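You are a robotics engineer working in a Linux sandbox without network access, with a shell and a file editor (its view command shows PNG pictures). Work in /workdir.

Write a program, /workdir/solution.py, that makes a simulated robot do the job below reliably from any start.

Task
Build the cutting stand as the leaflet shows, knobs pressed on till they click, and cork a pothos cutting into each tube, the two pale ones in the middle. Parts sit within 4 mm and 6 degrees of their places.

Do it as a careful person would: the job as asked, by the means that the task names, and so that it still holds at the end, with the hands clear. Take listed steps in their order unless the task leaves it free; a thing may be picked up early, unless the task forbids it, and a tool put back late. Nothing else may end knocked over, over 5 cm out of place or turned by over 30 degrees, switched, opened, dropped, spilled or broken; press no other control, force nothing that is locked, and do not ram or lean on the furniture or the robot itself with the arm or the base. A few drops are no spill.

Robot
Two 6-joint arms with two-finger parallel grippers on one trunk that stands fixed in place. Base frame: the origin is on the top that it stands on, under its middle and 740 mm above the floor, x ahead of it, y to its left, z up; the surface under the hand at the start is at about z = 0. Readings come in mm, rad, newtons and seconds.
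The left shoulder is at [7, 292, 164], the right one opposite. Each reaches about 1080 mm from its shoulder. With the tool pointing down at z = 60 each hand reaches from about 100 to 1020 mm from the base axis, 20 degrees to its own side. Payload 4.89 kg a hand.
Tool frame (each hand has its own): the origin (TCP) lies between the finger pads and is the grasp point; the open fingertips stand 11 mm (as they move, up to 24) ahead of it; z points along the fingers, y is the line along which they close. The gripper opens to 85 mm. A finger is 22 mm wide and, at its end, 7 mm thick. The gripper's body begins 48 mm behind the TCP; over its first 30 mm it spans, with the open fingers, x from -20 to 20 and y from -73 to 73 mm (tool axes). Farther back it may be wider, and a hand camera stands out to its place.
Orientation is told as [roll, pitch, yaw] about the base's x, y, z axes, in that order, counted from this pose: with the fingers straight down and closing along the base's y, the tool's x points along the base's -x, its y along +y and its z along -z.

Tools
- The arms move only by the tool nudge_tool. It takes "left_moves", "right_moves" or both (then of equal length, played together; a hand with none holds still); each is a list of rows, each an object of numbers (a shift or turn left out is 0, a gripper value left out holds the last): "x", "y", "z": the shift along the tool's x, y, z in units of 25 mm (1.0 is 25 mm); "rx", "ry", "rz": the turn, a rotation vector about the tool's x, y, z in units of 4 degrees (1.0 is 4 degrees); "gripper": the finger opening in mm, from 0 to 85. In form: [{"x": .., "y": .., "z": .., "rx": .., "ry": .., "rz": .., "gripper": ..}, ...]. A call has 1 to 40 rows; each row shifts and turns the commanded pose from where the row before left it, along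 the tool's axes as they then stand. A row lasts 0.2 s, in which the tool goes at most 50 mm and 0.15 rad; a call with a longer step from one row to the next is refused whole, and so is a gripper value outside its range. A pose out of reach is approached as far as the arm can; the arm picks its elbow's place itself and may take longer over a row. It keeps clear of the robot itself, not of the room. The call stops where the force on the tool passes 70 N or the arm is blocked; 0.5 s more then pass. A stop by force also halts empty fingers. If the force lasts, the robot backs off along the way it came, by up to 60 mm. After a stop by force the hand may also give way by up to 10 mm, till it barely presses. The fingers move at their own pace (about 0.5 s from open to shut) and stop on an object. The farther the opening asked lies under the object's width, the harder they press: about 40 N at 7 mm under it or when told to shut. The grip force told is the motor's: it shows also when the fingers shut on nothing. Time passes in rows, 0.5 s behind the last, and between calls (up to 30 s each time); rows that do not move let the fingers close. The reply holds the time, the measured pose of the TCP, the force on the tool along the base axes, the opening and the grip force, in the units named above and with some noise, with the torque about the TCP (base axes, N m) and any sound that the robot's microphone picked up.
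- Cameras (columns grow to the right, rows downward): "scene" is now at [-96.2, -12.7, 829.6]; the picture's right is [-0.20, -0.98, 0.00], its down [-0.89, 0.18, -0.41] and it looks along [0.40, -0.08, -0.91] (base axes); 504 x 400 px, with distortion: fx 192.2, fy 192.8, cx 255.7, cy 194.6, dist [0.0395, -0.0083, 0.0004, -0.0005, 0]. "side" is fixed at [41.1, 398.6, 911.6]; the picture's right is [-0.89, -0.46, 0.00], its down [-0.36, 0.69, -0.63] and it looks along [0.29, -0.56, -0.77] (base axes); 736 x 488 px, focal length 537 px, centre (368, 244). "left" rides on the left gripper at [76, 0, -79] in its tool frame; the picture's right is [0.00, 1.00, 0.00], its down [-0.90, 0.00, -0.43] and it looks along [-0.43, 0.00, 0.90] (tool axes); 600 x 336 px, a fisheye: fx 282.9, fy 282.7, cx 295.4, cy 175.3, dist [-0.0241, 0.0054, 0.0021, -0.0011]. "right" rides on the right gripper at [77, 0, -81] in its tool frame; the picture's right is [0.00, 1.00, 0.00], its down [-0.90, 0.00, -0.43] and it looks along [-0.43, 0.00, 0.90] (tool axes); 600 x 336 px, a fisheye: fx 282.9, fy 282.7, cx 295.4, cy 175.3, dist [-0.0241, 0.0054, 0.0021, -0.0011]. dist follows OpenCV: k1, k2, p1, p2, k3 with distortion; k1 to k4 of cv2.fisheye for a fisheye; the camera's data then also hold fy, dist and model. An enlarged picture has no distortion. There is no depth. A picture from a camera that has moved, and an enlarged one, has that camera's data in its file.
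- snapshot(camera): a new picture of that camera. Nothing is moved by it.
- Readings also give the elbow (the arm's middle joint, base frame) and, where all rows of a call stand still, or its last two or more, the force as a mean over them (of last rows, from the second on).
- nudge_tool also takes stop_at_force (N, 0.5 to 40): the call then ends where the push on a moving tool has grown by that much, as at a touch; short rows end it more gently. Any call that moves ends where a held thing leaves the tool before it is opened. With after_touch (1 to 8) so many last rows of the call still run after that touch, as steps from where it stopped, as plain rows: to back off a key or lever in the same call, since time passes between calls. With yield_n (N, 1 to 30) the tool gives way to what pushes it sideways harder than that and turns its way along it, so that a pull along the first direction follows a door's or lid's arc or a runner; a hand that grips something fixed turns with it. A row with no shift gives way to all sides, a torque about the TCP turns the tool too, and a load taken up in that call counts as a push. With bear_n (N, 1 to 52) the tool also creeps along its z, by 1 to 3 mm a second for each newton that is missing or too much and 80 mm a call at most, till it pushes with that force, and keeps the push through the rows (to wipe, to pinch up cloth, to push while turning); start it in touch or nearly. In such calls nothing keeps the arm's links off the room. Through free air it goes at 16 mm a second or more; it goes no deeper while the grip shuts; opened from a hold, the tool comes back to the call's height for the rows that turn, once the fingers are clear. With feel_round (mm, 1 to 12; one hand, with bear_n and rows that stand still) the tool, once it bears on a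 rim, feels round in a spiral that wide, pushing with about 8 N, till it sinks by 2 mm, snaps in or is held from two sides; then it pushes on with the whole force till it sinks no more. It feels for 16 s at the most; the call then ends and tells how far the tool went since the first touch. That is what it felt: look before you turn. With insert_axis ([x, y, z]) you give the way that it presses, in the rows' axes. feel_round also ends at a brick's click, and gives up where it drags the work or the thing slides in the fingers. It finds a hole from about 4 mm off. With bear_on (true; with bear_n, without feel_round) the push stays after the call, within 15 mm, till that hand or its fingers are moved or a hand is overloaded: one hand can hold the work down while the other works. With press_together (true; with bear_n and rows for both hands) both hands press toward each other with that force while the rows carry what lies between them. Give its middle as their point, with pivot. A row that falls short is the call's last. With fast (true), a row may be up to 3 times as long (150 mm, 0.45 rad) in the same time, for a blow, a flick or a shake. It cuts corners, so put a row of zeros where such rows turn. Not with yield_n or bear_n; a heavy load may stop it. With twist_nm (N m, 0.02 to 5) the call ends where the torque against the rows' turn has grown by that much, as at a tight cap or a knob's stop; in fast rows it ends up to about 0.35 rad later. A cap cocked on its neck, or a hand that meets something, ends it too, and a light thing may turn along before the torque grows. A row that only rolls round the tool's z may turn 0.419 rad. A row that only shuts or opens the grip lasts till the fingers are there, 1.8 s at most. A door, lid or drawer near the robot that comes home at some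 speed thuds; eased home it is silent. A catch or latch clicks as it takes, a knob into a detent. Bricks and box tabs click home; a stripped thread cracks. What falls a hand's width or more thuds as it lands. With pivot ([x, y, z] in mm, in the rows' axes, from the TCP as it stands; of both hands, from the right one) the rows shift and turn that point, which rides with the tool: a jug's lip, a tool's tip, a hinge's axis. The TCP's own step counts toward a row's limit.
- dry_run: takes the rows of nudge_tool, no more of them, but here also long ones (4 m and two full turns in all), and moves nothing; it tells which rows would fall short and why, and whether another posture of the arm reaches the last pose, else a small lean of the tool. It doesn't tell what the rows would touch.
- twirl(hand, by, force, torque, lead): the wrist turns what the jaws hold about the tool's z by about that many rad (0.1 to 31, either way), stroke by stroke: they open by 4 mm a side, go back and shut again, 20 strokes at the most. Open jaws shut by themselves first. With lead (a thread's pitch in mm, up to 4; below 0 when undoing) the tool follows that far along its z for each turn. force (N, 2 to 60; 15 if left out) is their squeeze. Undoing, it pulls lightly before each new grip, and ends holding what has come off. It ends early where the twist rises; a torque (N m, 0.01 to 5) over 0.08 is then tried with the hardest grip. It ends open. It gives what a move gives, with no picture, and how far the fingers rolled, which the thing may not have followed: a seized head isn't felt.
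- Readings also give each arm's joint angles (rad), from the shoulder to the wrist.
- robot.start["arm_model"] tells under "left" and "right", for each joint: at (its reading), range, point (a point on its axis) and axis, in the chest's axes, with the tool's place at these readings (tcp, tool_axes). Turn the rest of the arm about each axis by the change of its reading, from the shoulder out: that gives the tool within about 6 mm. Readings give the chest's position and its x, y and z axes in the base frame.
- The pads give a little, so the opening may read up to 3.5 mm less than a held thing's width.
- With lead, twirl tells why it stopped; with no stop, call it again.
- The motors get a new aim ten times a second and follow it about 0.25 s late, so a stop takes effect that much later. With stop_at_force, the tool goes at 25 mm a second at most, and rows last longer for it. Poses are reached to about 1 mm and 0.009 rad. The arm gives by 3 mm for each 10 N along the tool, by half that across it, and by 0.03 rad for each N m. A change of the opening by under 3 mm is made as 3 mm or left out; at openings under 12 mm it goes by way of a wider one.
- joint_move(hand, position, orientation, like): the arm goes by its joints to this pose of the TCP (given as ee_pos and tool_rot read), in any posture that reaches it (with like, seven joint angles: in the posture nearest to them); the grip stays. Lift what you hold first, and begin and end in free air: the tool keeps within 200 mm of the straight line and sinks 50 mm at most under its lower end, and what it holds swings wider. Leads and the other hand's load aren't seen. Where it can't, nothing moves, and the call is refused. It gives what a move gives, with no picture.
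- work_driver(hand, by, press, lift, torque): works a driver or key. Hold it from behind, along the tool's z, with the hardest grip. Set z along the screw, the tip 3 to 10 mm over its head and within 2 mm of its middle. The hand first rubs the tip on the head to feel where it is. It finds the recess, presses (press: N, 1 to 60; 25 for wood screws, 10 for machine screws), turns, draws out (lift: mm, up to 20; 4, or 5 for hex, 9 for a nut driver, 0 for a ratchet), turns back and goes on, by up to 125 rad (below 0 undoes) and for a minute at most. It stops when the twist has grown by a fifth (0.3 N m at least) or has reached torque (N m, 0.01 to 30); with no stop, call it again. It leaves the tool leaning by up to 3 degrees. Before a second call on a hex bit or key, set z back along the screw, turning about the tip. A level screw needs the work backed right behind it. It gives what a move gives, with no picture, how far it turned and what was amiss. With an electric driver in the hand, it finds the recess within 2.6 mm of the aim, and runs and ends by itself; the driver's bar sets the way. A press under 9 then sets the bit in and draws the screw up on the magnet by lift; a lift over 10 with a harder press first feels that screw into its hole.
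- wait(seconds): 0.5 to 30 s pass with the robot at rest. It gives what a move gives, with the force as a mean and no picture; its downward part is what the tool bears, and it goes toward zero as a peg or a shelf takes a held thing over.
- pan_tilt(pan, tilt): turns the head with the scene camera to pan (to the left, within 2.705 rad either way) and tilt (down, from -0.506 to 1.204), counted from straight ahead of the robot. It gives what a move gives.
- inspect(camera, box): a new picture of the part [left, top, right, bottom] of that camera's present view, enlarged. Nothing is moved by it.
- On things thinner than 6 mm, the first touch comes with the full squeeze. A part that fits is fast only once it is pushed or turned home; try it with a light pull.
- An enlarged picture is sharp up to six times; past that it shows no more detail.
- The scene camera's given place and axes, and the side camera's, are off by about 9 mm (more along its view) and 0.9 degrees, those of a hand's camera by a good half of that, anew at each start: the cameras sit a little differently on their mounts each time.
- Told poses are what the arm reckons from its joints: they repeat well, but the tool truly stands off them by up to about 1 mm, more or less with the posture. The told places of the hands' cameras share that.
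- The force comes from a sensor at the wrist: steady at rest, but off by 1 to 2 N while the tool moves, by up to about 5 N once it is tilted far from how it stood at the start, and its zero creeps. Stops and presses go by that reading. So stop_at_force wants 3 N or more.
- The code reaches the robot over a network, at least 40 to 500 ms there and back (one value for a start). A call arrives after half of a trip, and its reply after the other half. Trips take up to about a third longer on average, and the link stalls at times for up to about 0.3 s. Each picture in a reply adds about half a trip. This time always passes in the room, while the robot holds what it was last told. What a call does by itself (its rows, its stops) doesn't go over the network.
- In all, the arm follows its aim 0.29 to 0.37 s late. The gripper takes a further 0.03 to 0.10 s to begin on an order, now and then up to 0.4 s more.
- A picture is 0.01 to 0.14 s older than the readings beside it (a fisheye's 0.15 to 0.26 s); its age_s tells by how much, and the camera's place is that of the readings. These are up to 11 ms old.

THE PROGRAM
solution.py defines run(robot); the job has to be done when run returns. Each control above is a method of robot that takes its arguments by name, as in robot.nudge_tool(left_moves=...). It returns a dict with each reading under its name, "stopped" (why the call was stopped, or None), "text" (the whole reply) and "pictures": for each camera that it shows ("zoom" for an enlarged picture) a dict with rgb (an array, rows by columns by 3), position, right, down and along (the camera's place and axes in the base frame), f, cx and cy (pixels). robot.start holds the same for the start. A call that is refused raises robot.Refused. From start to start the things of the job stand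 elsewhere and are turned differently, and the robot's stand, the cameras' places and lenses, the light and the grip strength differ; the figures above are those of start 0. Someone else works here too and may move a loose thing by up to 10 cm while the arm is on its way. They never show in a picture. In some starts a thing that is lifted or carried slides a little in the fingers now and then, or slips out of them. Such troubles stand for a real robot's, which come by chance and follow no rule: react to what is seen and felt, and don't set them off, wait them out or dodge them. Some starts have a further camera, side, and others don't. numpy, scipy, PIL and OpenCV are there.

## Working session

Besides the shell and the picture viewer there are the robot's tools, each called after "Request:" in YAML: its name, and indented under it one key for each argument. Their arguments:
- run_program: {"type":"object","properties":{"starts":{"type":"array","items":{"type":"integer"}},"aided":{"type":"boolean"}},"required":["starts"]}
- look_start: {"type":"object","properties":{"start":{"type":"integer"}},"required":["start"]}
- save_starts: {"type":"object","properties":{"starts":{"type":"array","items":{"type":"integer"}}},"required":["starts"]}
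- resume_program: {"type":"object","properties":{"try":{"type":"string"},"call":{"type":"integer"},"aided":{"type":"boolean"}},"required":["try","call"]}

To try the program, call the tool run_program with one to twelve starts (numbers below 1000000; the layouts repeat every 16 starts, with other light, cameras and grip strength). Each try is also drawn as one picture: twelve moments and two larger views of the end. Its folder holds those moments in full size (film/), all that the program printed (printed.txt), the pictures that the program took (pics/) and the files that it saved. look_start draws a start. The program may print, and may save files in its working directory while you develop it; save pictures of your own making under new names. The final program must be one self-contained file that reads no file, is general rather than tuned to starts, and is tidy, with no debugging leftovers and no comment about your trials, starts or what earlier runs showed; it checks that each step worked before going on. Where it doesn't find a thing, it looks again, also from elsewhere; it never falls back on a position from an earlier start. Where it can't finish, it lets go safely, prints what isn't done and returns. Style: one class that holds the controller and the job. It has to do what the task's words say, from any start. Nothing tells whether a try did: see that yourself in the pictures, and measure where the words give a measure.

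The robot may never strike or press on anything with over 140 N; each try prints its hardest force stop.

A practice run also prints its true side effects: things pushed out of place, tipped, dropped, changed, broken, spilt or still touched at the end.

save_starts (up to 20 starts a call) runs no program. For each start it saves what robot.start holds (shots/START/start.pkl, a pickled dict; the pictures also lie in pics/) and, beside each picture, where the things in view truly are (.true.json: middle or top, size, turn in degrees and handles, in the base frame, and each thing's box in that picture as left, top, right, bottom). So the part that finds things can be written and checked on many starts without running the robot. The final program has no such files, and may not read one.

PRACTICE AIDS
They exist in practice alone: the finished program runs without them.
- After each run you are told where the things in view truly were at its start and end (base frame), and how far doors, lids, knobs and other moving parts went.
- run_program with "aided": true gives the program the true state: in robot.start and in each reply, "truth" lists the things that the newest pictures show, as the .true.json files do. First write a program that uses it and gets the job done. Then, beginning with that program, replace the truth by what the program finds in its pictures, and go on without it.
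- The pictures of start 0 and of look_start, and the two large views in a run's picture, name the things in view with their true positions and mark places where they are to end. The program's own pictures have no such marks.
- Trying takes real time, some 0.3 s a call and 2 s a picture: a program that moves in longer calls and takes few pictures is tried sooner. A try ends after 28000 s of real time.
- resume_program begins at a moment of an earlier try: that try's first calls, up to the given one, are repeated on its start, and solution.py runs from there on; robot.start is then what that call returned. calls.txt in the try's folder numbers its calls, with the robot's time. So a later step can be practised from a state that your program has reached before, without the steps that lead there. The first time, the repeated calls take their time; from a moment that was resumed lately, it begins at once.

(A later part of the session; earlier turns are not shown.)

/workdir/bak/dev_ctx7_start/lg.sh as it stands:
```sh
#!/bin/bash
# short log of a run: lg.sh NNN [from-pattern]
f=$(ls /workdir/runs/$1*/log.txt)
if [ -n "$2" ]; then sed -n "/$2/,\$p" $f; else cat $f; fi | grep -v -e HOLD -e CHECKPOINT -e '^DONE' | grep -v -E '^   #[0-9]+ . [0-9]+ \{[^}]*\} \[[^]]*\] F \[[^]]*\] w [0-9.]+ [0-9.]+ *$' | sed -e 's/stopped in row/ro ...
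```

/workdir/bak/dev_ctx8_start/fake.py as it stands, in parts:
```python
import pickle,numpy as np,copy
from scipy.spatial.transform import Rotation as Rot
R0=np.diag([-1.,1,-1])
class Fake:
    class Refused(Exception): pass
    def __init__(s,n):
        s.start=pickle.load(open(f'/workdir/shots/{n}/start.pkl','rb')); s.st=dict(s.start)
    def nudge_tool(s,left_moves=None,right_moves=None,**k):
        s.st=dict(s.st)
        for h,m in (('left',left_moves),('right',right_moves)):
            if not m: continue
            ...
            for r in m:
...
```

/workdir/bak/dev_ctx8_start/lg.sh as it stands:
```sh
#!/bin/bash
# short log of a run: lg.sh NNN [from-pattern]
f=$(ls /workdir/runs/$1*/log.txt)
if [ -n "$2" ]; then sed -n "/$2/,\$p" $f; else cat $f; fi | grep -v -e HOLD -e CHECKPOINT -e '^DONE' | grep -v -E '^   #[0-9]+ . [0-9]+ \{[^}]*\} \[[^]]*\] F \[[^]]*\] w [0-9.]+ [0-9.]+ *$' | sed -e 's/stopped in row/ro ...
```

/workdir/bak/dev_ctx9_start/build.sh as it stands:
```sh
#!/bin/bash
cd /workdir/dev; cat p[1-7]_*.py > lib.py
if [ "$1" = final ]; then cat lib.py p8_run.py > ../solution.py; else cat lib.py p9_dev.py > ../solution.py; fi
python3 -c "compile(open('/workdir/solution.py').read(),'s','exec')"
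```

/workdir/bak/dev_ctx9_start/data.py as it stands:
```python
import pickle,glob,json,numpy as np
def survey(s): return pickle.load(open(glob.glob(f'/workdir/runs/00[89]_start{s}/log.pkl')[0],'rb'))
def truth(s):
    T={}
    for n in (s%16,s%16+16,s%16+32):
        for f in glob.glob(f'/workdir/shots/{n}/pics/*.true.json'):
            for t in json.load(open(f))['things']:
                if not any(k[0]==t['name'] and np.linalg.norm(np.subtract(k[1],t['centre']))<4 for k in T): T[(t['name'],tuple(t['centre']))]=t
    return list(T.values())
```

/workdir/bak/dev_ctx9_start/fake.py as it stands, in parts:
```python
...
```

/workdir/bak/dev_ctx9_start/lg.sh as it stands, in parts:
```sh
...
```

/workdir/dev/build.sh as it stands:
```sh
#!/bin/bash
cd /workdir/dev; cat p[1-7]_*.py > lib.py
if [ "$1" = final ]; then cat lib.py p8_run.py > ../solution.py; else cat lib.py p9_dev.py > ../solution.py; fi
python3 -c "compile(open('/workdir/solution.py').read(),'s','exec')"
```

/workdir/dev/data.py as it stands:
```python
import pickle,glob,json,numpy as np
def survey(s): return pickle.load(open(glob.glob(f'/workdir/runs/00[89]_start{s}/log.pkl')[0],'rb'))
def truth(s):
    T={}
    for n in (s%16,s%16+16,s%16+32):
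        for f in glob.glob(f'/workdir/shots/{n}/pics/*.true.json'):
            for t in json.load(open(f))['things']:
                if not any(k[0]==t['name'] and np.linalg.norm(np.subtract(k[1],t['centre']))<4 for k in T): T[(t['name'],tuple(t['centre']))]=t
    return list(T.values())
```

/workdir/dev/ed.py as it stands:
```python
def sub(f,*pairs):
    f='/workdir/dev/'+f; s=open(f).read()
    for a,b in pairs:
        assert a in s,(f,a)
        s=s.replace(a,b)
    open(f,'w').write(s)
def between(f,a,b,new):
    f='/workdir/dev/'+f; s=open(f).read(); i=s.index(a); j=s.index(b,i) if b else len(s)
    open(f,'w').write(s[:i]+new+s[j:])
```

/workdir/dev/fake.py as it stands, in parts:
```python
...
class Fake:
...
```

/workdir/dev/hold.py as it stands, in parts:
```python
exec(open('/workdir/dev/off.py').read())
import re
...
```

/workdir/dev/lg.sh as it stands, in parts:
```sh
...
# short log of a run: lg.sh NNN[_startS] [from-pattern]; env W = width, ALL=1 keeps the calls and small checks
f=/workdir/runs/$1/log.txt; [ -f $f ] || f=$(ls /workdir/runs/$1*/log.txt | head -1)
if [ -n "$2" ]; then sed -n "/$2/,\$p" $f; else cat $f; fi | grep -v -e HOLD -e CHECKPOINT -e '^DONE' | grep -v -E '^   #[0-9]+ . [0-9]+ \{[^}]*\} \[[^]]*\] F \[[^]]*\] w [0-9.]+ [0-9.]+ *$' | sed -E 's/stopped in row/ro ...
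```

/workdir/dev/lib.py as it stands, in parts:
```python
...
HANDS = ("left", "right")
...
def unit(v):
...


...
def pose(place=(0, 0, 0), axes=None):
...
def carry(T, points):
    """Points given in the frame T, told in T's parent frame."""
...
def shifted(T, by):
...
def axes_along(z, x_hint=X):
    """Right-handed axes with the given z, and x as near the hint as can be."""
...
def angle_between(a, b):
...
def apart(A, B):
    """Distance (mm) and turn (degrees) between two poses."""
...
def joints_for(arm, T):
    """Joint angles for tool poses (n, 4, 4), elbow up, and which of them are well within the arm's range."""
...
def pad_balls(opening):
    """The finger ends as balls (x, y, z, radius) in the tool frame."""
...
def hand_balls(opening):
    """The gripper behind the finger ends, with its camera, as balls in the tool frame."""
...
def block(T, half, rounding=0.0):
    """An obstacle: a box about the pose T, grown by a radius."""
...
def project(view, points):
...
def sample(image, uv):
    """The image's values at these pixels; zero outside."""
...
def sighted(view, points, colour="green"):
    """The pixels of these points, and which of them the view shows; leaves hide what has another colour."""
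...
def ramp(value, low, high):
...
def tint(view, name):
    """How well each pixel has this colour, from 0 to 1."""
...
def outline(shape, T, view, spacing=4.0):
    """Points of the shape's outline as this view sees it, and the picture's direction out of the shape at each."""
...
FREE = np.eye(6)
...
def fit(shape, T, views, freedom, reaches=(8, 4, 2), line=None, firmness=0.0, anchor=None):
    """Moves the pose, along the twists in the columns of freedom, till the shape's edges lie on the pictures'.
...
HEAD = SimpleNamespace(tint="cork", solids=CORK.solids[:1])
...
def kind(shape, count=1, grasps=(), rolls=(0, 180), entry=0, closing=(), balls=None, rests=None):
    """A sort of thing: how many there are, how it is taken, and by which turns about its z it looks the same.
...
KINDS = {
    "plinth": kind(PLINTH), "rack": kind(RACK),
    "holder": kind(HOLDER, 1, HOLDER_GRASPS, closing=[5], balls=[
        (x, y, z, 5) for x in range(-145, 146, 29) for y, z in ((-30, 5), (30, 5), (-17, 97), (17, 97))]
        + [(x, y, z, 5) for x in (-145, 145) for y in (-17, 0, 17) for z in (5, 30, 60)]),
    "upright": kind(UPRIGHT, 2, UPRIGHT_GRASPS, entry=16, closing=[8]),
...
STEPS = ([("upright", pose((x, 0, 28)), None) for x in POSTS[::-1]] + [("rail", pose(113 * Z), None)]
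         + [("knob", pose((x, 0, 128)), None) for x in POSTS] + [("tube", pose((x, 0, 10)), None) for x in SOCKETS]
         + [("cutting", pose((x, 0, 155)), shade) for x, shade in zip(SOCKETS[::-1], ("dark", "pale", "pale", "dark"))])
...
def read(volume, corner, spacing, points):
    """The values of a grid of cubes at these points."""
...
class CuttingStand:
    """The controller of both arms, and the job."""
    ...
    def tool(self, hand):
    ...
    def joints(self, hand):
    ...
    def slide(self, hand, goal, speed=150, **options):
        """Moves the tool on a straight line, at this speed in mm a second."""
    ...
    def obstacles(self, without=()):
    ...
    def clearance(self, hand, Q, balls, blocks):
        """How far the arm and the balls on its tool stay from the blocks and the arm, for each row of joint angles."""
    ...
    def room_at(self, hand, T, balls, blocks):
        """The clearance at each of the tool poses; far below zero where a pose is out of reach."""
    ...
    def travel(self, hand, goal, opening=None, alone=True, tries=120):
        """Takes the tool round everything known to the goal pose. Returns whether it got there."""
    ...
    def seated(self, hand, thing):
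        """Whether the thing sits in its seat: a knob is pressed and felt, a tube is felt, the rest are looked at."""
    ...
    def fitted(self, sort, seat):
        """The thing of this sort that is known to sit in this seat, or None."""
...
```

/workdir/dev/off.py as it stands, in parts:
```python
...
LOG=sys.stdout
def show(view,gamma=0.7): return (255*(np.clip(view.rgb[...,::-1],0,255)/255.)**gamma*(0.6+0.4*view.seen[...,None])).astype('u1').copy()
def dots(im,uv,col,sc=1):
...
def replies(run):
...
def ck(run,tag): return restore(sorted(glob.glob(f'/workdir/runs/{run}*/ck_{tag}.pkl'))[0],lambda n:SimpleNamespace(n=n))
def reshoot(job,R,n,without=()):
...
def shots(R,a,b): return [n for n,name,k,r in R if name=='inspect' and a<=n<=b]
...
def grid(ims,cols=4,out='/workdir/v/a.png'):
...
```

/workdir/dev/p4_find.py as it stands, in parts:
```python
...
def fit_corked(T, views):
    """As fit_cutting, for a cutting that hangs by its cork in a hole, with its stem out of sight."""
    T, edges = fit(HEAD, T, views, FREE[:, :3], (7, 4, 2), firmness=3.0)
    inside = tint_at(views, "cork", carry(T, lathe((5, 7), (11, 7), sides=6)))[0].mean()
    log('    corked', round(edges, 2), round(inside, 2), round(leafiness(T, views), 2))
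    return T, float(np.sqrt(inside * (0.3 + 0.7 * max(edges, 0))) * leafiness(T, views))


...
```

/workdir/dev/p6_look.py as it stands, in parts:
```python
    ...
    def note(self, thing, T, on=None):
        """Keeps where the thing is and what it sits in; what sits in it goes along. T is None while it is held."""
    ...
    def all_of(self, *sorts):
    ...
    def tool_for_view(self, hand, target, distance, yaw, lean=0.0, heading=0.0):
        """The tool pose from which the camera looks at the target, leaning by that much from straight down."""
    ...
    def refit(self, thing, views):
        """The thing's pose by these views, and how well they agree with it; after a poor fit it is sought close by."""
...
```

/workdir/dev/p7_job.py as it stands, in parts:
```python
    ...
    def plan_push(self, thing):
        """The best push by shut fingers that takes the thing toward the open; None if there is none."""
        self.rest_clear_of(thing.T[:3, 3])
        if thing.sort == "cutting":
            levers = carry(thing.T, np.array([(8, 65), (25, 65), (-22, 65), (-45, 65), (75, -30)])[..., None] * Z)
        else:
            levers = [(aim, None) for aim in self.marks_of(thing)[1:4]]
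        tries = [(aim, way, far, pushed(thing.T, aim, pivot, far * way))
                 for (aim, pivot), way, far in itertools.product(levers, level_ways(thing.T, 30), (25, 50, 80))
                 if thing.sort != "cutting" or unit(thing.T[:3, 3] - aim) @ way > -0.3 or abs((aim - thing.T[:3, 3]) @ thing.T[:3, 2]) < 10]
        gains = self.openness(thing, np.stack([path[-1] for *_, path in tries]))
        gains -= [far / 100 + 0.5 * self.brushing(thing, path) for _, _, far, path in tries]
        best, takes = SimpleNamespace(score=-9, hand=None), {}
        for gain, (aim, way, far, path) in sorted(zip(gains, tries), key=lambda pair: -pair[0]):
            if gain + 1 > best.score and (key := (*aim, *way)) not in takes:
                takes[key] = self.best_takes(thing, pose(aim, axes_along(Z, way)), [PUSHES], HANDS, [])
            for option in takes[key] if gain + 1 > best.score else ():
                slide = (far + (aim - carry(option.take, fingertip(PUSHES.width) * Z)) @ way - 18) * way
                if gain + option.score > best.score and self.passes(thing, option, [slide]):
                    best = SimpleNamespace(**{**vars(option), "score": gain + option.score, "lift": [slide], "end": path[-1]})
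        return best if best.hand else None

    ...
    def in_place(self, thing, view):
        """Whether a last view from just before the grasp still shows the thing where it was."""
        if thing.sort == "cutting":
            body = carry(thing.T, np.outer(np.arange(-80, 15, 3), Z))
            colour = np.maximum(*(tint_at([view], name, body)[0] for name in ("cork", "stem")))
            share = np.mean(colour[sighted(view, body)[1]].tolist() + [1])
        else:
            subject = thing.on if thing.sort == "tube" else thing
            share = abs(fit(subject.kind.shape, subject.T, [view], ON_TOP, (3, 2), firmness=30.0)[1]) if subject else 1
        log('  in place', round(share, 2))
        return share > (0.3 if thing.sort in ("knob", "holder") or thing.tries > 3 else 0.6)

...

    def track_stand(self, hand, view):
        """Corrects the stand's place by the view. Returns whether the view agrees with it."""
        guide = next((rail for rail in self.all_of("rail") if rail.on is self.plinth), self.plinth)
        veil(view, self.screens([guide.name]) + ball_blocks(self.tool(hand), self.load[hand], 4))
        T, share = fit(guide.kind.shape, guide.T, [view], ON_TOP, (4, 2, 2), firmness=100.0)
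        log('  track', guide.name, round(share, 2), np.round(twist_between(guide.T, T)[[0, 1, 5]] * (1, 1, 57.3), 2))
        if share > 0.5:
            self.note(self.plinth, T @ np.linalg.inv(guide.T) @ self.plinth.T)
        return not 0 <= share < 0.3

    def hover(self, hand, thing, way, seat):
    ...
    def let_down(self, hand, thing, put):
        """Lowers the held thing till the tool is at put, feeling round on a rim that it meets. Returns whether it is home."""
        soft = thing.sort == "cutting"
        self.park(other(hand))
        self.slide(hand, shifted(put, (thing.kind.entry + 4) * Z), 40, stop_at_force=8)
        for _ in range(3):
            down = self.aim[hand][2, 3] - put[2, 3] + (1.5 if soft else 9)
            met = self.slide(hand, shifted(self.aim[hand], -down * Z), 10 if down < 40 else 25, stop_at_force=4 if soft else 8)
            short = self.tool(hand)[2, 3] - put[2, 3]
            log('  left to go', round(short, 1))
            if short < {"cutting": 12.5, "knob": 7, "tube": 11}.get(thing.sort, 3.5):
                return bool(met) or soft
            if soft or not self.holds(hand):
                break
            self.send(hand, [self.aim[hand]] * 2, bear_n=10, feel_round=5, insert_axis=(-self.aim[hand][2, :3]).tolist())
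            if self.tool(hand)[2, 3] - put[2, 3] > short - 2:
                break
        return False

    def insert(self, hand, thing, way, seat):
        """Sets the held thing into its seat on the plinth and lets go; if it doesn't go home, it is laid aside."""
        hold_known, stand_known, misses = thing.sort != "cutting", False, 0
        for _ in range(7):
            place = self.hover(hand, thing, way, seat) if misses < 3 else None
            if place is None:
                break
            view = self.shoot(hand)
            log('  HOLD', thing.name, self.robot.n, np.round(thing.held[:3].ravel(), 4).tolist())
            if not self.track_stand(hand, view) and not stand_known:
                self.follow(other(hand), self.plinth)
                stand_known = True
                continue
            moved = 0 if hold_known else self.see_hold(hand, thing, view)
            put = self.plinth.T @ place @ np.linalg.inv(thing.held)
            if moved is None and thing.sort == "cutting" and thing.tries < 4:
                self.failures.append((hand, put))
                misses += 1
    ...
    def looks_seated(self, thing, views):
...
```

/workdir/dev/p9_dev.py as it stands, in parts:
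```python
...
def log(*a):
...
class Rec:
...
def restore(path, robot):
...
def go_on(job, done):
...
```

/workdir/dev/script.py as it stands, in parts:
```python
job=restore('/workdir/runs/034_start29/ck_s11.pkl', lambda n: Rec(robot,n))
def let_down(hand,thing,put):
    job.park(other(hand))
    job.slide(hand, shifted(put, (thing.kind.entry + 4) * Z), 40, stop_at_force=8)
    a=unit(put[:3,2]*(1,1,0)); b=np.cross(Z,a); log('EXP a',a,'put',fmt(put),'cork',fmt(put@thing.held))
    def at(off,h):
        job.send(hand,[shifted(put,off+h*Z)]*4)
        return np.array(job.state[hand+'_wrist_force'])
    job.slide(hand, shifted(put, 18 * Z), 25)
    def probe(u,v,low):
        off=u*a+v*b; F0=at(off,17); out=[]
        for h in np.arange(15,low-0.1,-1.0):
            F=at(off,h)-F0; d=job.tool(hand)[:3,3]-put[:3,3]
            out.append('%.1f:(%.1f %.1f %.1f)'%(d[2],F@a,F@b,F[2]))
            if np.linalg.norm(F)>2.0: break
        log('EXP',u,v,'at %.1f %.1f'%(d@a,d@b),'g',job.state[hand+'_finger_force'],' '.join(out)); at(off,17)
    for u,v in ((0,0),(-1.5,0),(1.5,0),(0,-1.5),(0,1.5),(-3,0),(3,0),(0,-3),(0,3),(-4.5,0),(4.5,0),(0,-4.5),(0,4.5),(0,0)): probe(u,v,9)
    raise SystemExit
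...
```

```bash
cd /workdir
cat > /tmp/mk.py <<'E'
exec(open('/workdir/dev/off.py').read())
import re
S=[]
for run in sorted(glob.glob('/workdir/runs/03[2-4]_*')):
    name=run.split('/')[-1]
    if name in('032_start1','033_start12'): continue
    R=replies(name); D={e[0]:e for e in R}; L=open(run+'/log.txt').read().split('\n')
    for k in (9,10,11,12):
        job=ck(name,f's{k}'); n=job.robot.n; c=job.fitted('cutting',STEPS[k][1])
        if c is None: continue
        last=max(e[0] for e in R if e[0]<=n and e[2].get('stop_at_force')==4)
        ns=shots(R,last,n); V=[reshoot(job,R,q,[c.name]) for q in ns]
        for v in V: v.maps={}; v.rgb=v.rgb.astype('f2')
        high=(name,k) in(('034_start29',12),('034_start30',10))
        S.append((name,k,ns,c.T,V,high))
    job=ck(name,'s12'); n=job.robot.n; ns=shots(R,n,1e9)
    if job.holder_shift.any(): ns=ns[-3:]
    ns=ns[:3]
    V=[reshoot(job,R,q,[c.name for c in job.all_of('cutting')]) for q in ns]
    for v in V: v.maps={}; v.rgb=v.rgb.astype('f2')
    for k in (9,10,11,12):
        c=job.fitted('cutting',STEPS[k][1]); S.append((name,-k,ns,c.T,V,(name,k) in(('034_start29',12),('034_start30',10))))
pickle.dump(S,open('/workdir/dev/seated.pkl','wb'))
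print(len(S),[(s[0][4:],s[1],s[2]) for s in S if len(s[2])!=1 and s[1]>0])
E
python3 /tmp/mk.py; cat > /tmp/a.py <<'E'
exec(open('/workdir/dev/off.py').read())
S=pickle.load(open('/workdir/dev/seated.pkl','rb')); ims=[]
def crop(v,T):
    v.rgb=v.rgb.astype('f4'); im=show(v); uv,d=project(v,carry(T,8*Z)); r=int(38*v.f/d)
    im=cv2.copyMakeBorder(im,300,300,300,300,0); M=np.float32([[100/r,0,100-(uv[0]+300)*100/r],[0,100/r,100-(uv[1]+300)*100/r]])
    im=cv2.warpAffine(im,M,(200,200)); dots(im,(project(v,outline(HEAD,T,v,3)[0])[0]-uv)*100/r+100,(0,0,255)); return im
for s in S:
    if s[5]: ims+=[crop(v,s[3]) for v in s[4][:4]]
print(len(ims))
for s in S:
    if not s[5] and s[1]>0 and len(ims)<32: ims.append(crop(s[4][0],s[3]))
grid(ims,8)
E
python3 /tmp/a.py
```

```text
72 [('start20', 11, [602, 604, 606]), ('start30', 10, [389, 391, 393, 395, 397, 399, 400])]
11
```

View /workdir/v/a.png

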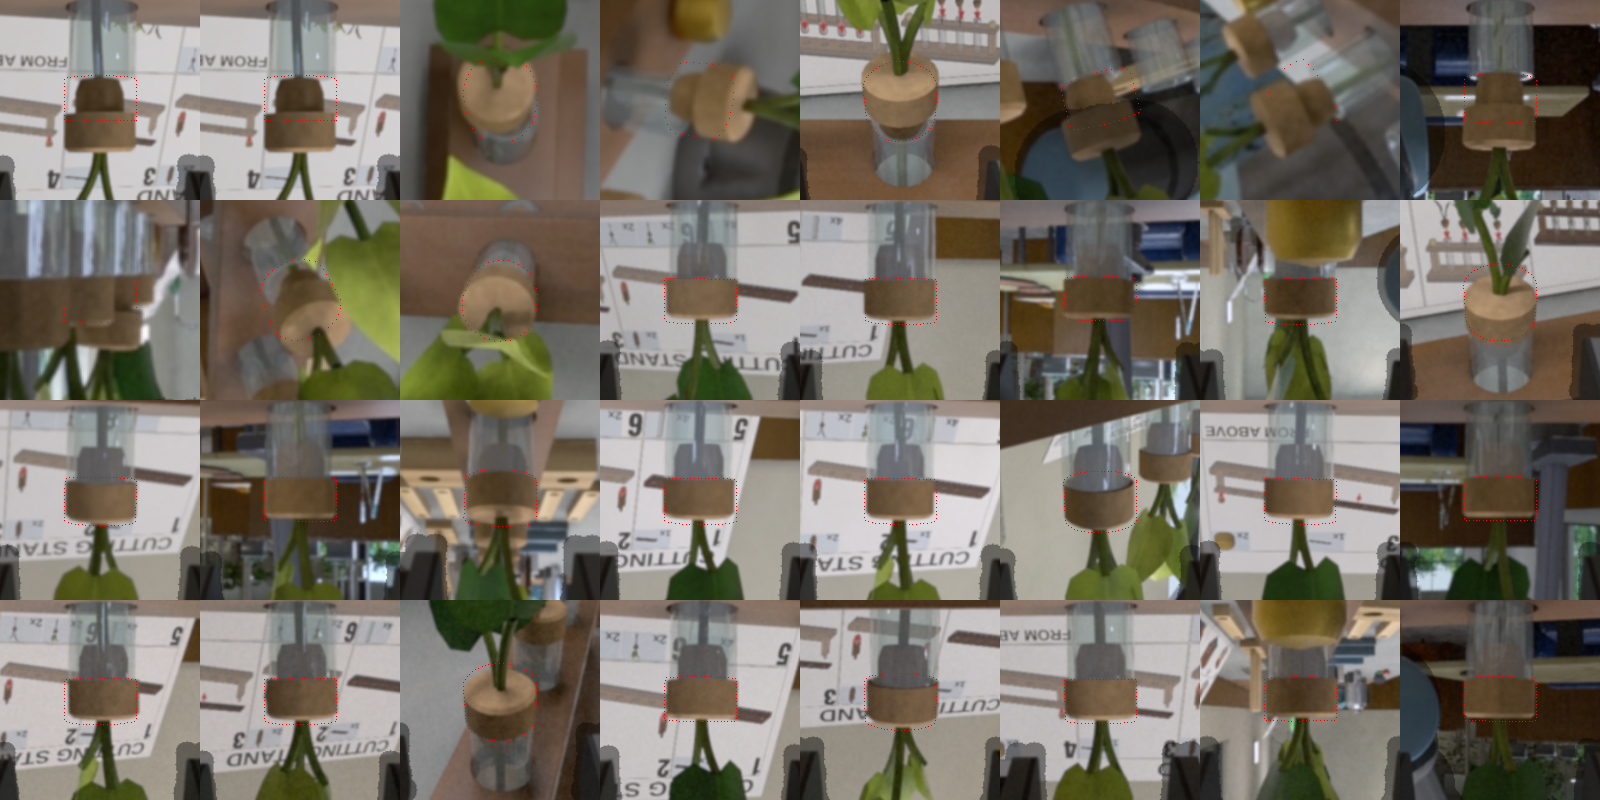

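```bash
cd /workdir && cat > /tmp/a.py <<'E'
exec(open('/workdir/dev/off.py').read())
S=pickle.load(open('/workdir/dev/seated.pkl','rb'))
def stalk(T,v):
    # green on the axis just over the head, none beside it
    T=pose(T[:3,3],axes_along(Z,v.told[:3,3]-T[:3,3]))
    P=carry(T,np.stack(np.meshgrid([0],np.arange(-11,11.1,1),np.arange(18,25,1.5),indexing='ij'),-1)[0])
    uv,seen=sighted(v,P); g=sample(tint(v,'green'),uv)
    return (g[7:16].max(0)*(1-np.maximum(g[0],g[-1]))).mean()*seen.mean()
out=[]
for name,k,ns,T,V,high in S:
    for v in V: v.rgb=v.rgb.astype('f4')
    sets=[V] if len(V)<2 else [V[:1],V[:3]] if k>0 else [V]
    for W in sets:
        r=[]
        for h in (0,6.5,13):
            F,s=fit(HEAD,shifted(T,h*Z),W,FREE[:,:3],(4,3,2),firmness=3.0); r.append((s,F[2,3]-155))
        line='%s %d n%d %s | %s | %s'%(name[4:].replace('start',''),k,len(W),'HIGH' if high else '',' '.join('%.2f@%.0f'%x for x in r),' '.join('%.1f'%stalk(T,v) for v in W))
        best=max(r); out.append((not high, r[0][0]-r[2][0] if abs(r[0][1])<3 else -1,line))
    for v in V: v.maps={}
for o in sorted(out)[:34]: print(o[2])
E
python3 /tmp/a.py
```

```text
30 10 n1 HIGH | 0.78@4 0.73@7 0.64@10 | 0.4
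29 12 n1 HIGH | 0.27@1 0.62@11 0.60@11 | 0.0
29 -12 n3 HIGH | 0.35@1 0.58@11 0.65@11 | 0.0 0.0 0.0
30 10 n3 HIGH | 0.41@2 0.65@8 0.53@12 | 0.4 0.0 0.0
30 -10 n3 HIGH | 0.49@1 0.63@9 0.55@12 | 0.0 0.0 0.6
15 -12 n3  | 0.57@0 0.46@7 0.37@11 | 1.0 0.9 0.9
20 11 n3  | 0.41@0 0.25@6 0.17@13 | 0.2 1.0 1.0
0 11 n1  | 0.58@1 0.22@6 0.33@12 | 1.0
0 -11 n3  | 0.41@1 0.43@3 0.17@12 | 0.2 0.0 1.0
0 -10 n3  | 0.46@2 0.42@3 0.22@13 | 0.0 0.0 1.0
0 -12 n3  | 0.62@0 0.46@6 0.36@11 | 0.4 0.0 0.9
1 11 n1  | 0.61@-1 0.37@8 0.33@9 | 0.3
3 -10 n3  | 0.46@-0 0.23@7 0.17@12 | 0.0 0.0 1.0
20 -10 n3  | 0.44@1 0.40@4 0.15@12 | 0.4 0.0 0.6
3 -11 n3  | 0.43@0 0.39@1 0.13@13 | 0.0 0.0 1.0
20 -12 n3  | 0.60@0 0.34@6 0.30@12 | 1.0 0.5 1.0
8 -11 n3  | 0.40@-1 0.38@1 0.09@12 | 1.0 0.0 1.0
30 -9 n3  | 0.53@0 0.49@2 0.20@13 | 0.0 0.0 0.5
30 -11 n3  | 0.57@0 0.46@3 0.24@11 | 0.4 1.0 1.0
20 -11 n3  | 0.43@0 0.46@1 0.10@13 | 0.8 0.0 1.0
3 -9 n3  | 0.58@-0 0.42@3 0.24@12 | 0.0 1.0 1.0
0 -9 n3  | 0.63@-2 0.44@5 0.28@12 | 0.0 0.0 1.0
1 -12 n3  | 0.70@1 0.58@3 0.34@13 | 1.0 1.0 1.0
20 -9 n3  | 0.58@-0 0.43@5 0.22@12 | 0.0 0.5 1.0
12 -12 n3  | 0.59@-1 0.61@0 0.23@10 | 0.8 1.0 1.0
3 -12 n3  | 0.63@0 0.61@1 0.26@11 | 1.0 0.9 0.9
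3 12 n1  | 0.56@0 0.57@4 0.18@11 | 1.0
12 -10 n3  | 0.55@-1 0.48@2 0.16@12 | 0.0 1.0 1.0
29 -9 n3  | 0.70@0 0.62@2 0.30@11 | 0.0 0.0 1.0
8 -12 n3  | 0.70@0 0.37@6 0.31@12 | 1.0 0.5 1.0
15 10 n1  | 0.40@1 0.53@3 0.00@13 | 0.8
12 -11 n3  | 0.58@-1 0.53@1 0.17@12 | 0.0 1.0 1.0
1 -10 n3  | 0.57@-0 0.55@1 0.15@12 | 0.0 1.0 1.0
15 -9 n3  | 0.66@0 0.57@2 0.24@10 | 0.0 1.0 1.0
```

```bash
cd /workdir && cat > /tmp/e.py <<'E'
exec(open('/workdir/dev/ed.py').read())
sub('p4_find.py',('''    """As fit_cutting, for a cutting that hangs by its cork in a hole, with its stem out of sight."""
    T, edges = fit(HEAD, T, views, FREE[:, :3], (7, 4, 2), firmness=3.0)
''','''    """As fit_cutting, for a cutting whose cork is in a hole or perched on its rim, with its stem out of sight."""
    fits = [fit(HEAD, shifted(T, height * Z), views, FREE[:, :3], (5, 3, 2), firmness=3.0) for height in (0, 6.5, 13)]
    log('    heights', [(round(s, 2), round(F[2, 3] - T[2, 3])) for F, s in fits])
    T, edges = max(fits, key=lambda found: found[1] + 0.1 * ramp(found[0][2, 3] - T[2, 3], 5, 9))
'''))
sub('p7_job.py',('''    def track_stand(self, hand, view):
        """Corrects the stand's place by the view. Returns whether the view agrees with it."""
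''','''    def track_stand(self, hand, view, close):
        """Whether the view agrees with the stand's place; a close view from above also corrects it."""
'''),
('''        if share > 0.5:
            self.note(self.plinth, T @ np.linalg.inv(guide.T) @ self.plinth.T)
        return not 0 <= share < 0.3
''','''        if share > 0.5 and close:
            self.note(self.plinth, T @ np.linalg.inv(guide.T) @ self.plinth.T)
        return share < 0 or share > 0.3 and apart(T, guide.T)[0] < 2
'''),
('''            if not self.track_stand(hand, view) and not stand_known:''','''            if not self.track_stand(hand, view, thing.kind.entry < 50) and not stand_known:'''),
('''        self.slide(hand, shifted(put, (thing.kind.entry + 4) * Z), 40, stop_at_force=8)
''','''        for above in (8, 4):
            self.slide(hand, shifted(put, (thing.kind.entry + above) * Z), 40, stop_at_force=8)
            if above > 4:
                log('  bias', np.round((self.tool(hand) - self.aim[hand])[:3, 3], 1))
                self.aim[hand][:3, 3] = self.tool(hand)[:3, 3]
'''),
("log('  left to go', round(short, 1))","log('  left to go', round(short, 1), np.round((self.tool(hand) - put)[:2, 3], 1))"))
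E
python3 /tmp/e.py && dev/build.sh && cat > /tmp/a.py <<'E'
exec(open('/workdir/dev/off.py').read())
S=pickle.load(open('/workdir/dev/seated.pkl','rb')); job=ck('034_start29','s12'); LOG=open('/dev/null','w')
for name,k,ns,T,V,high in S:
    for v in V: v.rgb=v.rgb.astype('f4')
    for W in [V] if len(V)<2 else [V[:1],V[:3]] if k>0 else [V]:
        ok=job.looks_seated(SimpleNamespace(sort='cutting',name='c',T=T),W); F,s=fit_corked(T,W)
        if high or not ok: print(name,k,len(W),'high',high,'ok',ok,np.round(F[:3,3]-T[:3,3],1),round(s,2))
        if high and len(W)>1:
            c=SimpleNamespace(sort='cutting',name='c',T=T,on=job.plinth,kind=KINDS['cutting']); job.things=[]; F,s=job.refit(c,W); print('   refit',np.round(F[:3,3]-T[:3,3],1),np.round(F[:3,2],2),round(s,2))
    for v in V: v.maps={}
E
python3 /tmp/a.py
```

```text
032_start0 -10 3 high False ok False [0.7 1.3 3.4] 0.68
033_start3 12 1 high False ok False [ 1.3 -2.   3.4] 0.84
034_start20 11 1 high False ok False [-0.6 -0.1 -1.5] 0.0
034_start29 12 1 high True ok False [ 0.3 -0.  10.6] 0.86
034_start29 -12 3 high True ok False [ 0.4  0.2 11.1] 0.86
   refit [ 0.5  0.2 11.1] [0. 0. 1.] 0.85
034_start30 10 1 high True ok False [ 2.2 -0.   3.3] 0.88
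034_start30 10 3 high True ok False [-1.4 -0.2  6.9] 0.86
   refit [-1.4 -0.2  6.9] [0. 0. 1.] 0.84
034_start30 -10 3 high True ok False [-0.8  0.1  8.3] 0.83
   refit [-0.8 -0.1  8.3] [0. 0. 1.] 0.83
```

```bash
cd /workdir && cat > /tmp/e.py <<'E'
exec(open('/workdir/dev/ed.py').read())
sub('p4_find.py',('''    T, edges = max(fits, key=lambda found: found[1] + 0.1 * ramp(found[0][2, 3] - T[2, 3], 5, 9))
''','''    T, edges = max(fits[:1] + [found for found in fits if found[0][2, 3] > T[2, 3] + 5],
                   key=lambda found: found[1] + 0.1 * ramp(found[0][2, 3] - T[2, 3], 5, 9))
'''))
sub('p7_job.py',('''        if thing.sort == "cutting":
            T, share = fit_corked(thing.T, views)
        else:''','''        """Whether the views show the thing in its seat; a single view of a cork tells that only if it is from the side."""
        if thing.sort == "cutting":
            T, share = fit_corked(thing.T, views)
            share *= len(views) > 1 or angle_between(thing.T[:3, 3] - views[0].told[:3, 3], -Z) > 65
        else:'''))
E
python3 /tmp/e.py && dev/build.sh && python3 /tmp/a.py; cat > dev/script.py <<'E'
job=restore('/workdir/runs/034_start29/ck_s11.pkl', lambda n: Rec(robot,n))
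old=job.let_down; offs=[(4,0),(0,5.5),(-7,0)]
def let_down(hand,thing,put):
    a=unit(put[:3,2]*(1,1,0)); b=np.cross(Z,a)
    u,v=offs.pop(0) if offs else (0,0); log('EXP',u,v)
    return old(hand,thing,shifted(put,u*a+v*b))
job.let_down=let_down
go_on(job,12)
E
```

```text
032_start15 9 1 high False ok False [-0.9  0.3 -1.1] 0.8
033_start3 12 1 high False ok False [-0.1  0.4  0.3] 0.81
034_start20 11 1 high False ok False [-0.6 -0.1 -1.5] 0.0
034_start29 12 1 high True ok False [ 0.3 -0.  10.6] 0.86
034_start29 -12 3 high True ok False [ 0.4  0.2 11.1] 0.86
   refit [ 0.5  0.2 11.1] [0. 0. 1.] 0.85
034_start30 10 1 high True ok False [ 2.2 -0.   3.3] 0.88
034_start30 10 3 high True ok False [-1.4 -0.2  6.9] 0.86
   refit [-1.4 -0.2  6.9] [0. 0. 1.] 0.84
034_start30 -10 3 high True ok False [-0.8  0.1  8.3] 0.83
   refit [-0.8 -0.1  8.3] [0. 0. 1.] 0.83
```

Request:
resume_program:
  try: "034_start29"
  call: 454
  aided: true

```text
start 29: the program ran to its end; ended at 1580 s after 150 calls; force stops 0; side effects: none; picture: runs/036_start29/film.png
truly, at the start (base frame, mm): stand plinth middle [372.0, -70.0, 14.0], turned -92.0 degrees; wooden upright middle [475.0, 84.0, 9.0], turned 100.0 degrees; wooden upright middle [477.0, -167.0, 9.0], turned -84.0 degrees; tube rail middle [155.0, -49.0, 8.0], turned -93.0 degrees; glass tube middle [291.0, 235.0, 79.0], turned 81.0 degrees; glass tube middle [346.0, 226.0, 79.0], turned 81.0 degrees; glass tube middle [402.0, 218.0, 79.0], turned 81.0 degrees; glass tube middle [457.0, 210.0, 79.0], turned 81.0 degrees; dark pothos cutting middle [278.0, -260.0, 14.0], turned 1.0 degrees; pale pothos cutting middle [299.0, -220.0, 12.0], turned -157.0 degrees; pale pothos cutting middle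 [533.0, -478.0, 12.0], turned 140.0 degrees; dark pothos cutting middle [297.0, -124.0, 28.0], turned -140.0 degrees; brass knob middle [110.0, 194.0, 12.0], turned -125.0 degrees; brass knob middle [193.0, 187.0, 12.0], turned -117.0 degrees; board stack leaflet middle [628.0, 510.0, 133.0], turned -90.0 degrees; cutting stand leaflet middle [627.0, -45.0, 133.0], turned -89.0 degrees
truly, at the end (base frame, mm): stand plinth middle [372.0, -70.0, 14.0], turned -92.0 degrees; wooden upright middle [367.0, -225.0, 76.0], turned -92.0 degrees; wooden upright middle [378.0, 85.0, 76.0], turned 88.0 degrees; tube rail middle [372.0, -70.0, 121.0], turned -92.0 degrees; glass tube middle [375.0, 29.0, 83.0], turned 58.0 degrees; glass tube middle [374.0, -36.0, 83.0], turned 58.0 degrees; glass tube middle [371.0, -103.0, 83.0], turned 58.0 degrees; glass tube middle [368.0, -169.0, 83.0], turned 58.0 degrees; dark pothos cutting middle [369.0, -169.0, 159.0], turned 139.0 degrees; pale pothos cutting middle [374.0, -108.0, 154.0], turned -63.0 degrees; pale pothos cutting middle [376.0, -41.0, 154.0], turned -63.0 degrees; dark pothos cutting middle [375.0, 29.0, 159.0], turned -88.0 degrees; brass knob middle [367.0, -225.0, 140.0], turned -157.0 degrees; brass knob middle [378.0, 85.0, 140.0], turned -106.0 degrees
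```

```bash
cd /workdir && ALL=1 W=150 dev/lg.sh 036_start29 | grep -v '^ #'
```

```text
 * holder 0 (459.6 -346.5 0.0|z 0.00 0.00 1.00) 
 * rack 1 (375.6 223.2 0.0|z 0.00 0.00 1.00) 
 * plinth 2 (374.0 -69.4 0.0|z 0.00 0.00 1.00) 
 * rail 7 (374.0 -69.4 113.0|z 0.00 0.00 1.00) plinth 2
 * upright 8 (370.1 -224.4 28.0|z 0.00 0.00 1.00) plinth 2
 * upright 9 (377.8 85.5 28.0|z 0.00 0.00 1.00) plinth 2
 * knob 10 (370.1 -224.4 128.0|z 0.00 0.00 1.00) plinth 2
 * c12 dark (376.4 29.5 155.0|z 0.00 0.00 1.00) plinth 2
 * c13 pale (374.8 -36.5 155.0|z 0.00 0.00 1.00) plinth 2
 * c14 dark (270.0 40.0 17.0|z 0.00 0.99 0.12) 
 * c15 pale (373.2 -102.4 155.0|z 0.00 0.00 1.00) plinth 2
 * knob 22 (377.8 85.5 128.0|z 0.00 0.00 1.00) plinth 2
STEP 0
STEP 1
STEP 2
STEP 3
STEP 4
STEP 5
STEP 6
STEP 7
STEP 8
STEP 9
STEP 10
STEP 11
STEP 12
 examine c14 (270.2 40.4 13.4|z -0.01 0.99 0.14) 0.95 [3.6 1.2]
 reach c14 left w 27 49 tilt 62 (270.0 52.9 27.1|z 0.00 -0.34 -0.94) score 2.89 [ 0. 0. 60.]
 in place 1.0
 track rail 7 0.16 [-0.65 0.1 -0.61]
 follow plinth 2 (373.3 -69.6 0.0|z 0.00 0.00 1.00) 0.65 [0.6 0.5]
 track rail 7 0.34 [-0.39 0.07 -0.4 ]
 see hold 3 0.63 [-0.1 -0.1 0.2 0.1 -0. -0.1] [(0.63, 0), (0.01, 14), (0.14, 14), (0.01, 28), (0.1, 28), (0.01, 44), (0.13, 44), (0.01, 60), (0.15, 60
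EXP 4 0
 bias [ 0.3 -0.2 0.2]
 left to go 10.6 [ 0.3 -0.8]
 heights [(0.21, 1), (0.44, 11), (0.6, 11)]
 corked 0.6 1.0 1.0
 seated c14 1 0.85 [ 1. 0.2 11. 0. 0. 0. ]
 heights [(0.32, 1), (0.62, 11), (0.61, 11)]
 corked 0.62 1.0 1.0
 seated c14 3 0.86 [ 3.2 0.6 10.8 0. 0. 0. ]
 heights [(0.4, 0), (0.68, 12), (0.65, 12)]
 corked 0.68 1.0 1.0
 examine c14 (373.5 -167.3 166.6|z 0.00 0.00 1.00) 0.88 [ 12.1 166.9]
 reach c14 right w 27 49 tilt 62 (371.5 -178.9 180.8|z 0.15 0.87 -0.47) score 3.55 [ 0. 0. 106.]
 in place 0.48
 heights [(0.59, 1), (0.57, 2), (0.2, 13)]
 corked 0.59 0.94 1.0
 examine c14 (375.2 -168.1 167.6|z 0.00 0.00 1.00) 0.82 [2.2 5.2]
 reach c14 right w 27 49 tilt 62 (384.3 -175.7 181.8|z -0.68 0.57 -0.47) score 3.36 [ 0. 0. 106.]
 in place 0.38
 track rail 7 0.81 [ 0.47 -0.11 0.26]
 see hold 3 0.81 [-0.2 0.2 0.3 0.1 0. -0.1] [(0.81, 0), (0.02, 14), (0.13, 14), (0.05, 28), (0.13, 28), (0.01, 44), (0.13, 44), (0.02, 60), (0.12, 60)
EXP 0 5.5
 bias [ 0.5 0.7 -0.3]
 left to go 6.8 [-0.3 0.1]
 heights [(0.33, 1), (0.62, 11), (0.62, 12)]
 corked 0.62 1.0 1.0
 seated c14 1 0.86 [-1.6 -2.7 11.4 0. 0. 0. ]
 heights [(0.2, 3), (0.46, 11), (0.47, 12)]
 corked 0.47 0.97 1.0
 seated c14 3 0.78 [-1.4 -2.9 11.7 0. 0. 0. ]
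 heights [(0.26, 2), (0.43, 11), (0.45, 12)]
 corked 0.45 0.96 1.0
 examine c14 (368.6 -171.2 166.9|z 0.00 0.00 1.00) 0.77 [12.2 13.1]
 reach c14 right w 27 49 tilt 62 (377.6 -178.7 181.1|z -0.68 0.57 -0.47) score 3.33 [ 0. 0. 106.]
 in place 0.43
 track rail 7 0.82 [ 0.27 -0.07 0.18]
 see hold 3 0.64 [-0.2 0.7 0.3 -0.5 -0. 0.9] [(0.64, 1), (0.02, 14), (0.13, 14), (0.03, 28), (0.13, 28), (0.01, 44), (0.13, 44), (0.02, 60), (0.12, 60
EXP -7 0
 bias [-1.3 0.5 0.1]
 left to go 83.7 [ 0.7 -0. ]
 follow plinth 2 (372.6 -68.4 0.0|z 0.00 0.00 1.00) 0.7 [1.3 0.1]
 track rail 7 0.59 [ 0.42 -0.05 0.16]
 see hold 3 0.67 [-0.2 -0.6 2. 0.6 9.4 -1.5] [(0.65, 4), (0.44, 4), (0.67, 10), (0.04, 30), (0.23, 19), (0.04, 39), (0.01, 44), (0.01, 60), (0.02, 60)
 track rail 7 -1.0 [0. 0. 0.]
 see hold 3 0.57 [-0.1 0.4 0.3 -0.1 -0.7 0.1] [(0.57, 1), (0.14, 14), (0.16, 14), (0.02, 28), (0.16, 28), (0.01, 44), (0.17, 44), (0.01, 60), (0.16, 6
EXP 0 0
 bias [-0.5 0. -0. ]
 left to go 5.9 [-1. -0.2]
 heights [(0.47, 0), (0.6, 2), (0.0, 13)]
 corked 0.47 1.0 1.0
 seated c14 1 0.79 [ 2.1 -1.8 -0.2 0. 0. 0. ]
 heights [(0.75, 0), (0.71, 2), (0.33, 10)]
 corked 0.75 0.78 1.0
 seated c12 3 0.8 [-0.6 -0.5 0.4 0. 0. 0. ]
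 heights [(0.59, 0), (0.54, 1), (0.2, 12)]
 corked 0.59 0.67 1.0
 seated c13 3 0.69 [0.1 0.4 0.1 0. 0. 0. ]
 heights [(0.59, 0), (0.45, 2), (0.15, 12)]
 corked 0.59 0.72 1.0
 seated c15 3 0.72 [ 0.2 -0.4 -0.1 0. 0. 0. ]
 heights [(0.77, 0), (0.69, 1), (0.3, 11)]
 corked 0.77 0.82 1.0
 seated c14 3 0.83 [-0.2 -0.5 -0.2 0. 0. 0. ]
real 383
```

```bash
cd /workdir && cat > /tmp/e.py <<'E'
exec(open('/workdir/dev/ed.py').read())
sub('p7_job.py',('np.outer(np.arange(-80, 15, 3), Z))\n            colour','np.outer(np.linspace(3 if thing.on else -80, 14, 32), Z))\n            colour'))
E
python3 /tmp/e.py && dev/build.sh
echo "CuttingStand(Rec(robot,0)).work()" > dev/script.py; cat dev/simall.sh dev/sl.sh; sed -n 1,80p dev/sim.py
```

```text
#!/bin/bash
# runs the kinematic sim on the given layouts, two at a time
cd /workdir; printf '%s\n' "$@" | xargs -P 2 -n 1 python3 dev/sim.py 2>&1 | tee /tmp/simall.txt
#!/bin/bash
for s in "$@"; do echo "== $s"; grep -E 'ASIDE|RAKE|SHOVE|reach|set down|STEP|no way|brought|FORGET|no put' /tmp/sim$s.txt | sed -E 's/\|yaw [-0-9.]+//; s/score //; s/ +/ /g; s/cutting /c/' | cut -c1-110 | grep -v -E 'tube|knob|STEP (2|3|4|5|6|7|8)$|rail' | head -${N:-34}; done
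# kinematic simulation of the whole job with perfect perception: python3 dev/sim.py LAYOUT... ; exec it with NOMAIN=1 for world()
exec(open('/workdir/dev/off.py').read())
from fake import Fake
WORLDS=pickle.load(open('/workdir/dev/worlds.pkl','rb'))
class KFake(Fake):
    n=0
    def nudge_tool(s,**k):
        st=Fake.nudge_tool(s,**k); st['stopped']=None; st['text']=''; s.n+=1
        if 'stop_at_force' in k and s.touch: st['stopped']=None
        return st
    touch=False
class Sim(CuttingStand):
    grab=None
    def shoot(s,*a,**k): return None
    def in_place(s,*a): return True
    def follow(s,*a): pass
    def track_stand(s,*a): return True
    def see_hold(s,*a): return 0
    def hold_agrees(s,*a): return True
    def seated(s,*a): return True
    def check_cuttings(s,steps): return [x for x in steps if not s.fitted(*x[:2])]
    def take_stock(s): pass
    def search(s,sort,enough,looks=0): return enough()
    def examine(s,hand,thing): s.examined=thing; return True
    def reach_for(s,thing,plan): s.grab=plan.way.width; return CuttingStand.reach_for(s,thing,plan)
    def squeezes(s,hand): return s.width(hand)<s.grab-1
    def grip(s,hand,opening):
        CuttingStand.grip(s,hand,max(opening,s.grab-2))
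    def let_down(s,hand,thing,put):
        s.park(other(hand)); s.slide(hand,put); return True
def world(s,cls=None):
    job=(cls or Sim)(KFake(s)); w=WORLDS[s]; job.blocks.update(w['blocks']); job.blocks['unseen']=[]
    for sort,T,shade in w['things']:
        t=job.add(sort,T,shade) if sort not in ('holder','rack','plinth') or not setattr(job,sort,job.add(sort,T)) and False else None
    return job
def checkpoint(*a): pass
def listing(*a): pass
if 'NOMAIN' not in globals():
    import io,contextlib
    for s in map(int,sys.argv[1:]):
        t0=time.time(); LOG=open(f'/tmp/sim{s}.txt','w'); job=world(s); out=io.StringIO()
        with contextlib.redirect_stdout(out): job.work()
        L=open(f'/tmp/sim{s}.txt').read()
        print(s,'%.0fs'%(time.time()-t0),'aside',L.count('ASIDE'),'rake',L.count('RAKE'),'shove',L.count('SHOVE'),'noway',L.count('no way'),'notbrought',L.count('not brought'),'noput',L.count('no put'),'|',out.getvalue().replace('Not done: the ','').replace(" mm from the plinth's middle.\n",'; ')[:150],flush=True)
```

```bash
cd /workdir && (dev/simall.sh 0 1 2 3 4 5 6 7 8 9 10 11 12 13 14 15 > /tmp/simout.txt 2>&1 &) ; cat > /tmp/a.py <<'E'
exec(open('/workdir/dev/off.py').read())
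from fake import Fake
stations = {"right": ((230, -330, 520, 90), (480, -330, 520, 0), (200, -90, 520, 40), (450, -70, 520, 0),(300, -20, 400, -75), (300, -20, 380, 90)),
            "left": ((430, 100, 520, 0), (400, 320, 520, 0), (170, 220, 520, -40), (300, 20, 400, 75),(300, 20, 380, -90))}
W=pickle.load(open('/workdir/dev/worlds.pkl','rb'))
class K(Fake):
    n=0
    def nudge_tool(s,**k):
        st=Fake.nudge_tool(s,**k); st['stopped']=None; st['text']=''; return st
for s in range(16):
    job=CuttingStand(K(s)); out=[]; H=[T for sort,T,_ in W[s]['things'] if sort=='holder'][0]; t0=time.time()
    r0=[int(job.clearance(h,job.joints(h)[None],hand_balls(85),job.obstacles())[0]) for h in HANDS]
    for hand in HANDS[::-1]:
        for x,y,d,yaw in stations[hand]:
            out.append(next((by for by in (0,45,90) if job.travel(hand,job.tool_for_view(hand,(x,y,0),d,yaw+by),85)),'X'))
            if len(job.blocks['unseen'])<3: job.blocks['unseen'].append(block(H,(165,45,205)))
    print(s,r0,out,'%.0f'%(time.time()-t0),flush=True)
E
python3 /tmp/a.py
```

```text
0 [94, 54] ['X', 45, 0, 0, 0, 0, 0, 0, 0, 0, 0] 0
1 [0, -32] ['X', 45, 0, 0, 0, 0, 0, 0, 0, 0, 0] 0
2 [32, 19] ['X', 45, 0, 0, 0, 0, 0, 0, 0, 0, 0] 0
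3 [94, -46] ['X', 45, 0, 0, 0, 0, 0, 0, 0, 0, 0] 0
4 [93, -46] ['X', 45, 0, 0, 0, 0, 0, 0, 0, 0, 0] 0
5 [-12, 53] ['X', 45, 0, 0, 0, 0, 0, 0, 0, 0, 0] 0
6 [9, 58] ['X', 45, 0, 0, 0, 0, 0, 0, 0, 0, 0] 0
7 [94, -47] ['X', 45, 0, 0, 0, 0, 0, 0, 0, 0, 0] 0
8 [82, 40] ['X', 45, 0, 0, 0, 0, 0, 0, 0, 0, 0] 0
9 [70, 53] ['X', 45, 0, 0, 0, 0, 0, 0, 0, 0, 0] 0
10 [76, 59] ['X', 45, 0, 0, 0, 0, 0, 0, 0, 0, 0] 0
11 [39, 93] ['X', 45, 0, 0, 0, 0, 0, 0, 0, 0, 0] 0
12 [-32, -10] ['X', 45, 0, 0, 0, 0, 0, 0, 0, 0, 0] 0
13 [83, 59] ['X', 45, 0, 0, 0, 0, 0, 0, 0, 0, 0] 0
14 [87, 77] ['X', 'X', 0, 0, 0, 0, 0, 0, 0, 0, 0] 0
15 [83, 61] ['X', 45, 0, 0, 0, 0, 0, 0, 0, 0, 0] 0
```

```bash
cd /workdir && cat > /tmp/a.py <<'E'
exec(open('/workdir/dev/off.py').read())
from fake import Fake
job=CuttingStand(Fake(14)); b=np.vstack([pad_balls(85),hand_balls(85)])
for tgt in ((230,-330),(230,-300),(260,-330),(260,-380),(400,-330),(440,-330),(460,-330),(480,-330)):
  for d in (520,):
    T=np.stack([job.tool_for_view('right',(*tgt,0),d,yaw) for yaw in range(-180,180,30)])
    Q=joints_for(job.arms['right'],T)[0]
    print(tgt,d,' '.join('%d:%d(%.1f)'%(y,r,q[0]) for y,r,q in zip(range(-180,180,30),job.room_at('right',T,b,job.obstacles()),Q) if r>-40))
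E
python3 /tmp/a.py; cat /tmp/simout.txt
```

```text
(230, -330) 520 -90:11(-1.1) -60:-17(-0.7) -30:-15(-0.4) 0:20(-0.1) 30:43(0.1) 60:5(0.3) 90:-37(0.4)
(230, -300) 520 -90:22(-1.0) -60:-6(-0.6) -30:0(-0.3) 0:40(-0.0) 30:30(0.2) 60:-2(0.4)
(260, -330) 520 -90:5(-0.9) -60:-31(-0.6) -30:-20(-0.4) 0:19(-0.1) 30:46(0.1) 60:16(0.3) 90:-21(0.4) 150:-26(0.3)
(260, -380) 520 -120:-19(-1.6) -90:-38(-1.1) 0:-12(-0.3) 30:32(-0.1) 60:39(0.1) 90:8(0.2) 120:3(0.2)
(400, -330) 520 -180:30(-0.2) -150:11(-0.6) -120:-27(-0.6) -30:-36(-0.3) 0:14(-0.1) 30:56(0.1) 60:47(0.2) 90:31(0.3) 120:13(0.3) 150:30(0.1)
(440, -330) 520 -180:25(-0.2) -150:-4(-0.5) -30:-38(-0.2) 0:13(-0.1) 30:55(0.0) 60:47(0.2) 90:41(0.2) 120:25(0.2) 150:37(0.1)
(460, -330) 520 -150:-10(-0.4) -30:-39(-0.2) 0:13(-0.1) 30:35(0.0) 60:47(0.2) 90:46(0.2) 120:31(0.2) 150:40(0.1)
(480, -330) 520 -150:-14(-0.4) 0:-3(-0.1) 30:15(0.0) 60:47(0.1) 90:48(0.2) 120:35(0.2) 150:42(0.1)
```

```bash
cd /workdir && sleep 420; cat /tmp/simout.txt
```

```text
0 101s aside 4 rake 1 shove 1 noway 0 notbrought 0 noput 0 | 
1 116s aside 5 rake 1 shove 4 noway 0 notbrought 0 noput 0 | 
2 89s aside 2 rake 0 shove 0 noway 0 notbrought 0 noput 0 | 
3 100s aside 4 rake 1 shove 0 noway 0 notbrought 0 noput 0 | 
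4 128s aside 4 rake 0 shove 0 noway 0 notbrought 0 noput 0 | 
5 102s aside 1 rake 0 shove 0 noway 2 notbrought 0 noput 0 | 
7 94s aside 3 rake 0 shove 0 noway 0 notbrought 0 noput 0 | 
6 100s aside 3 rake 0 shove 0 noway 0 notbrought 0 noput 0 | 
```

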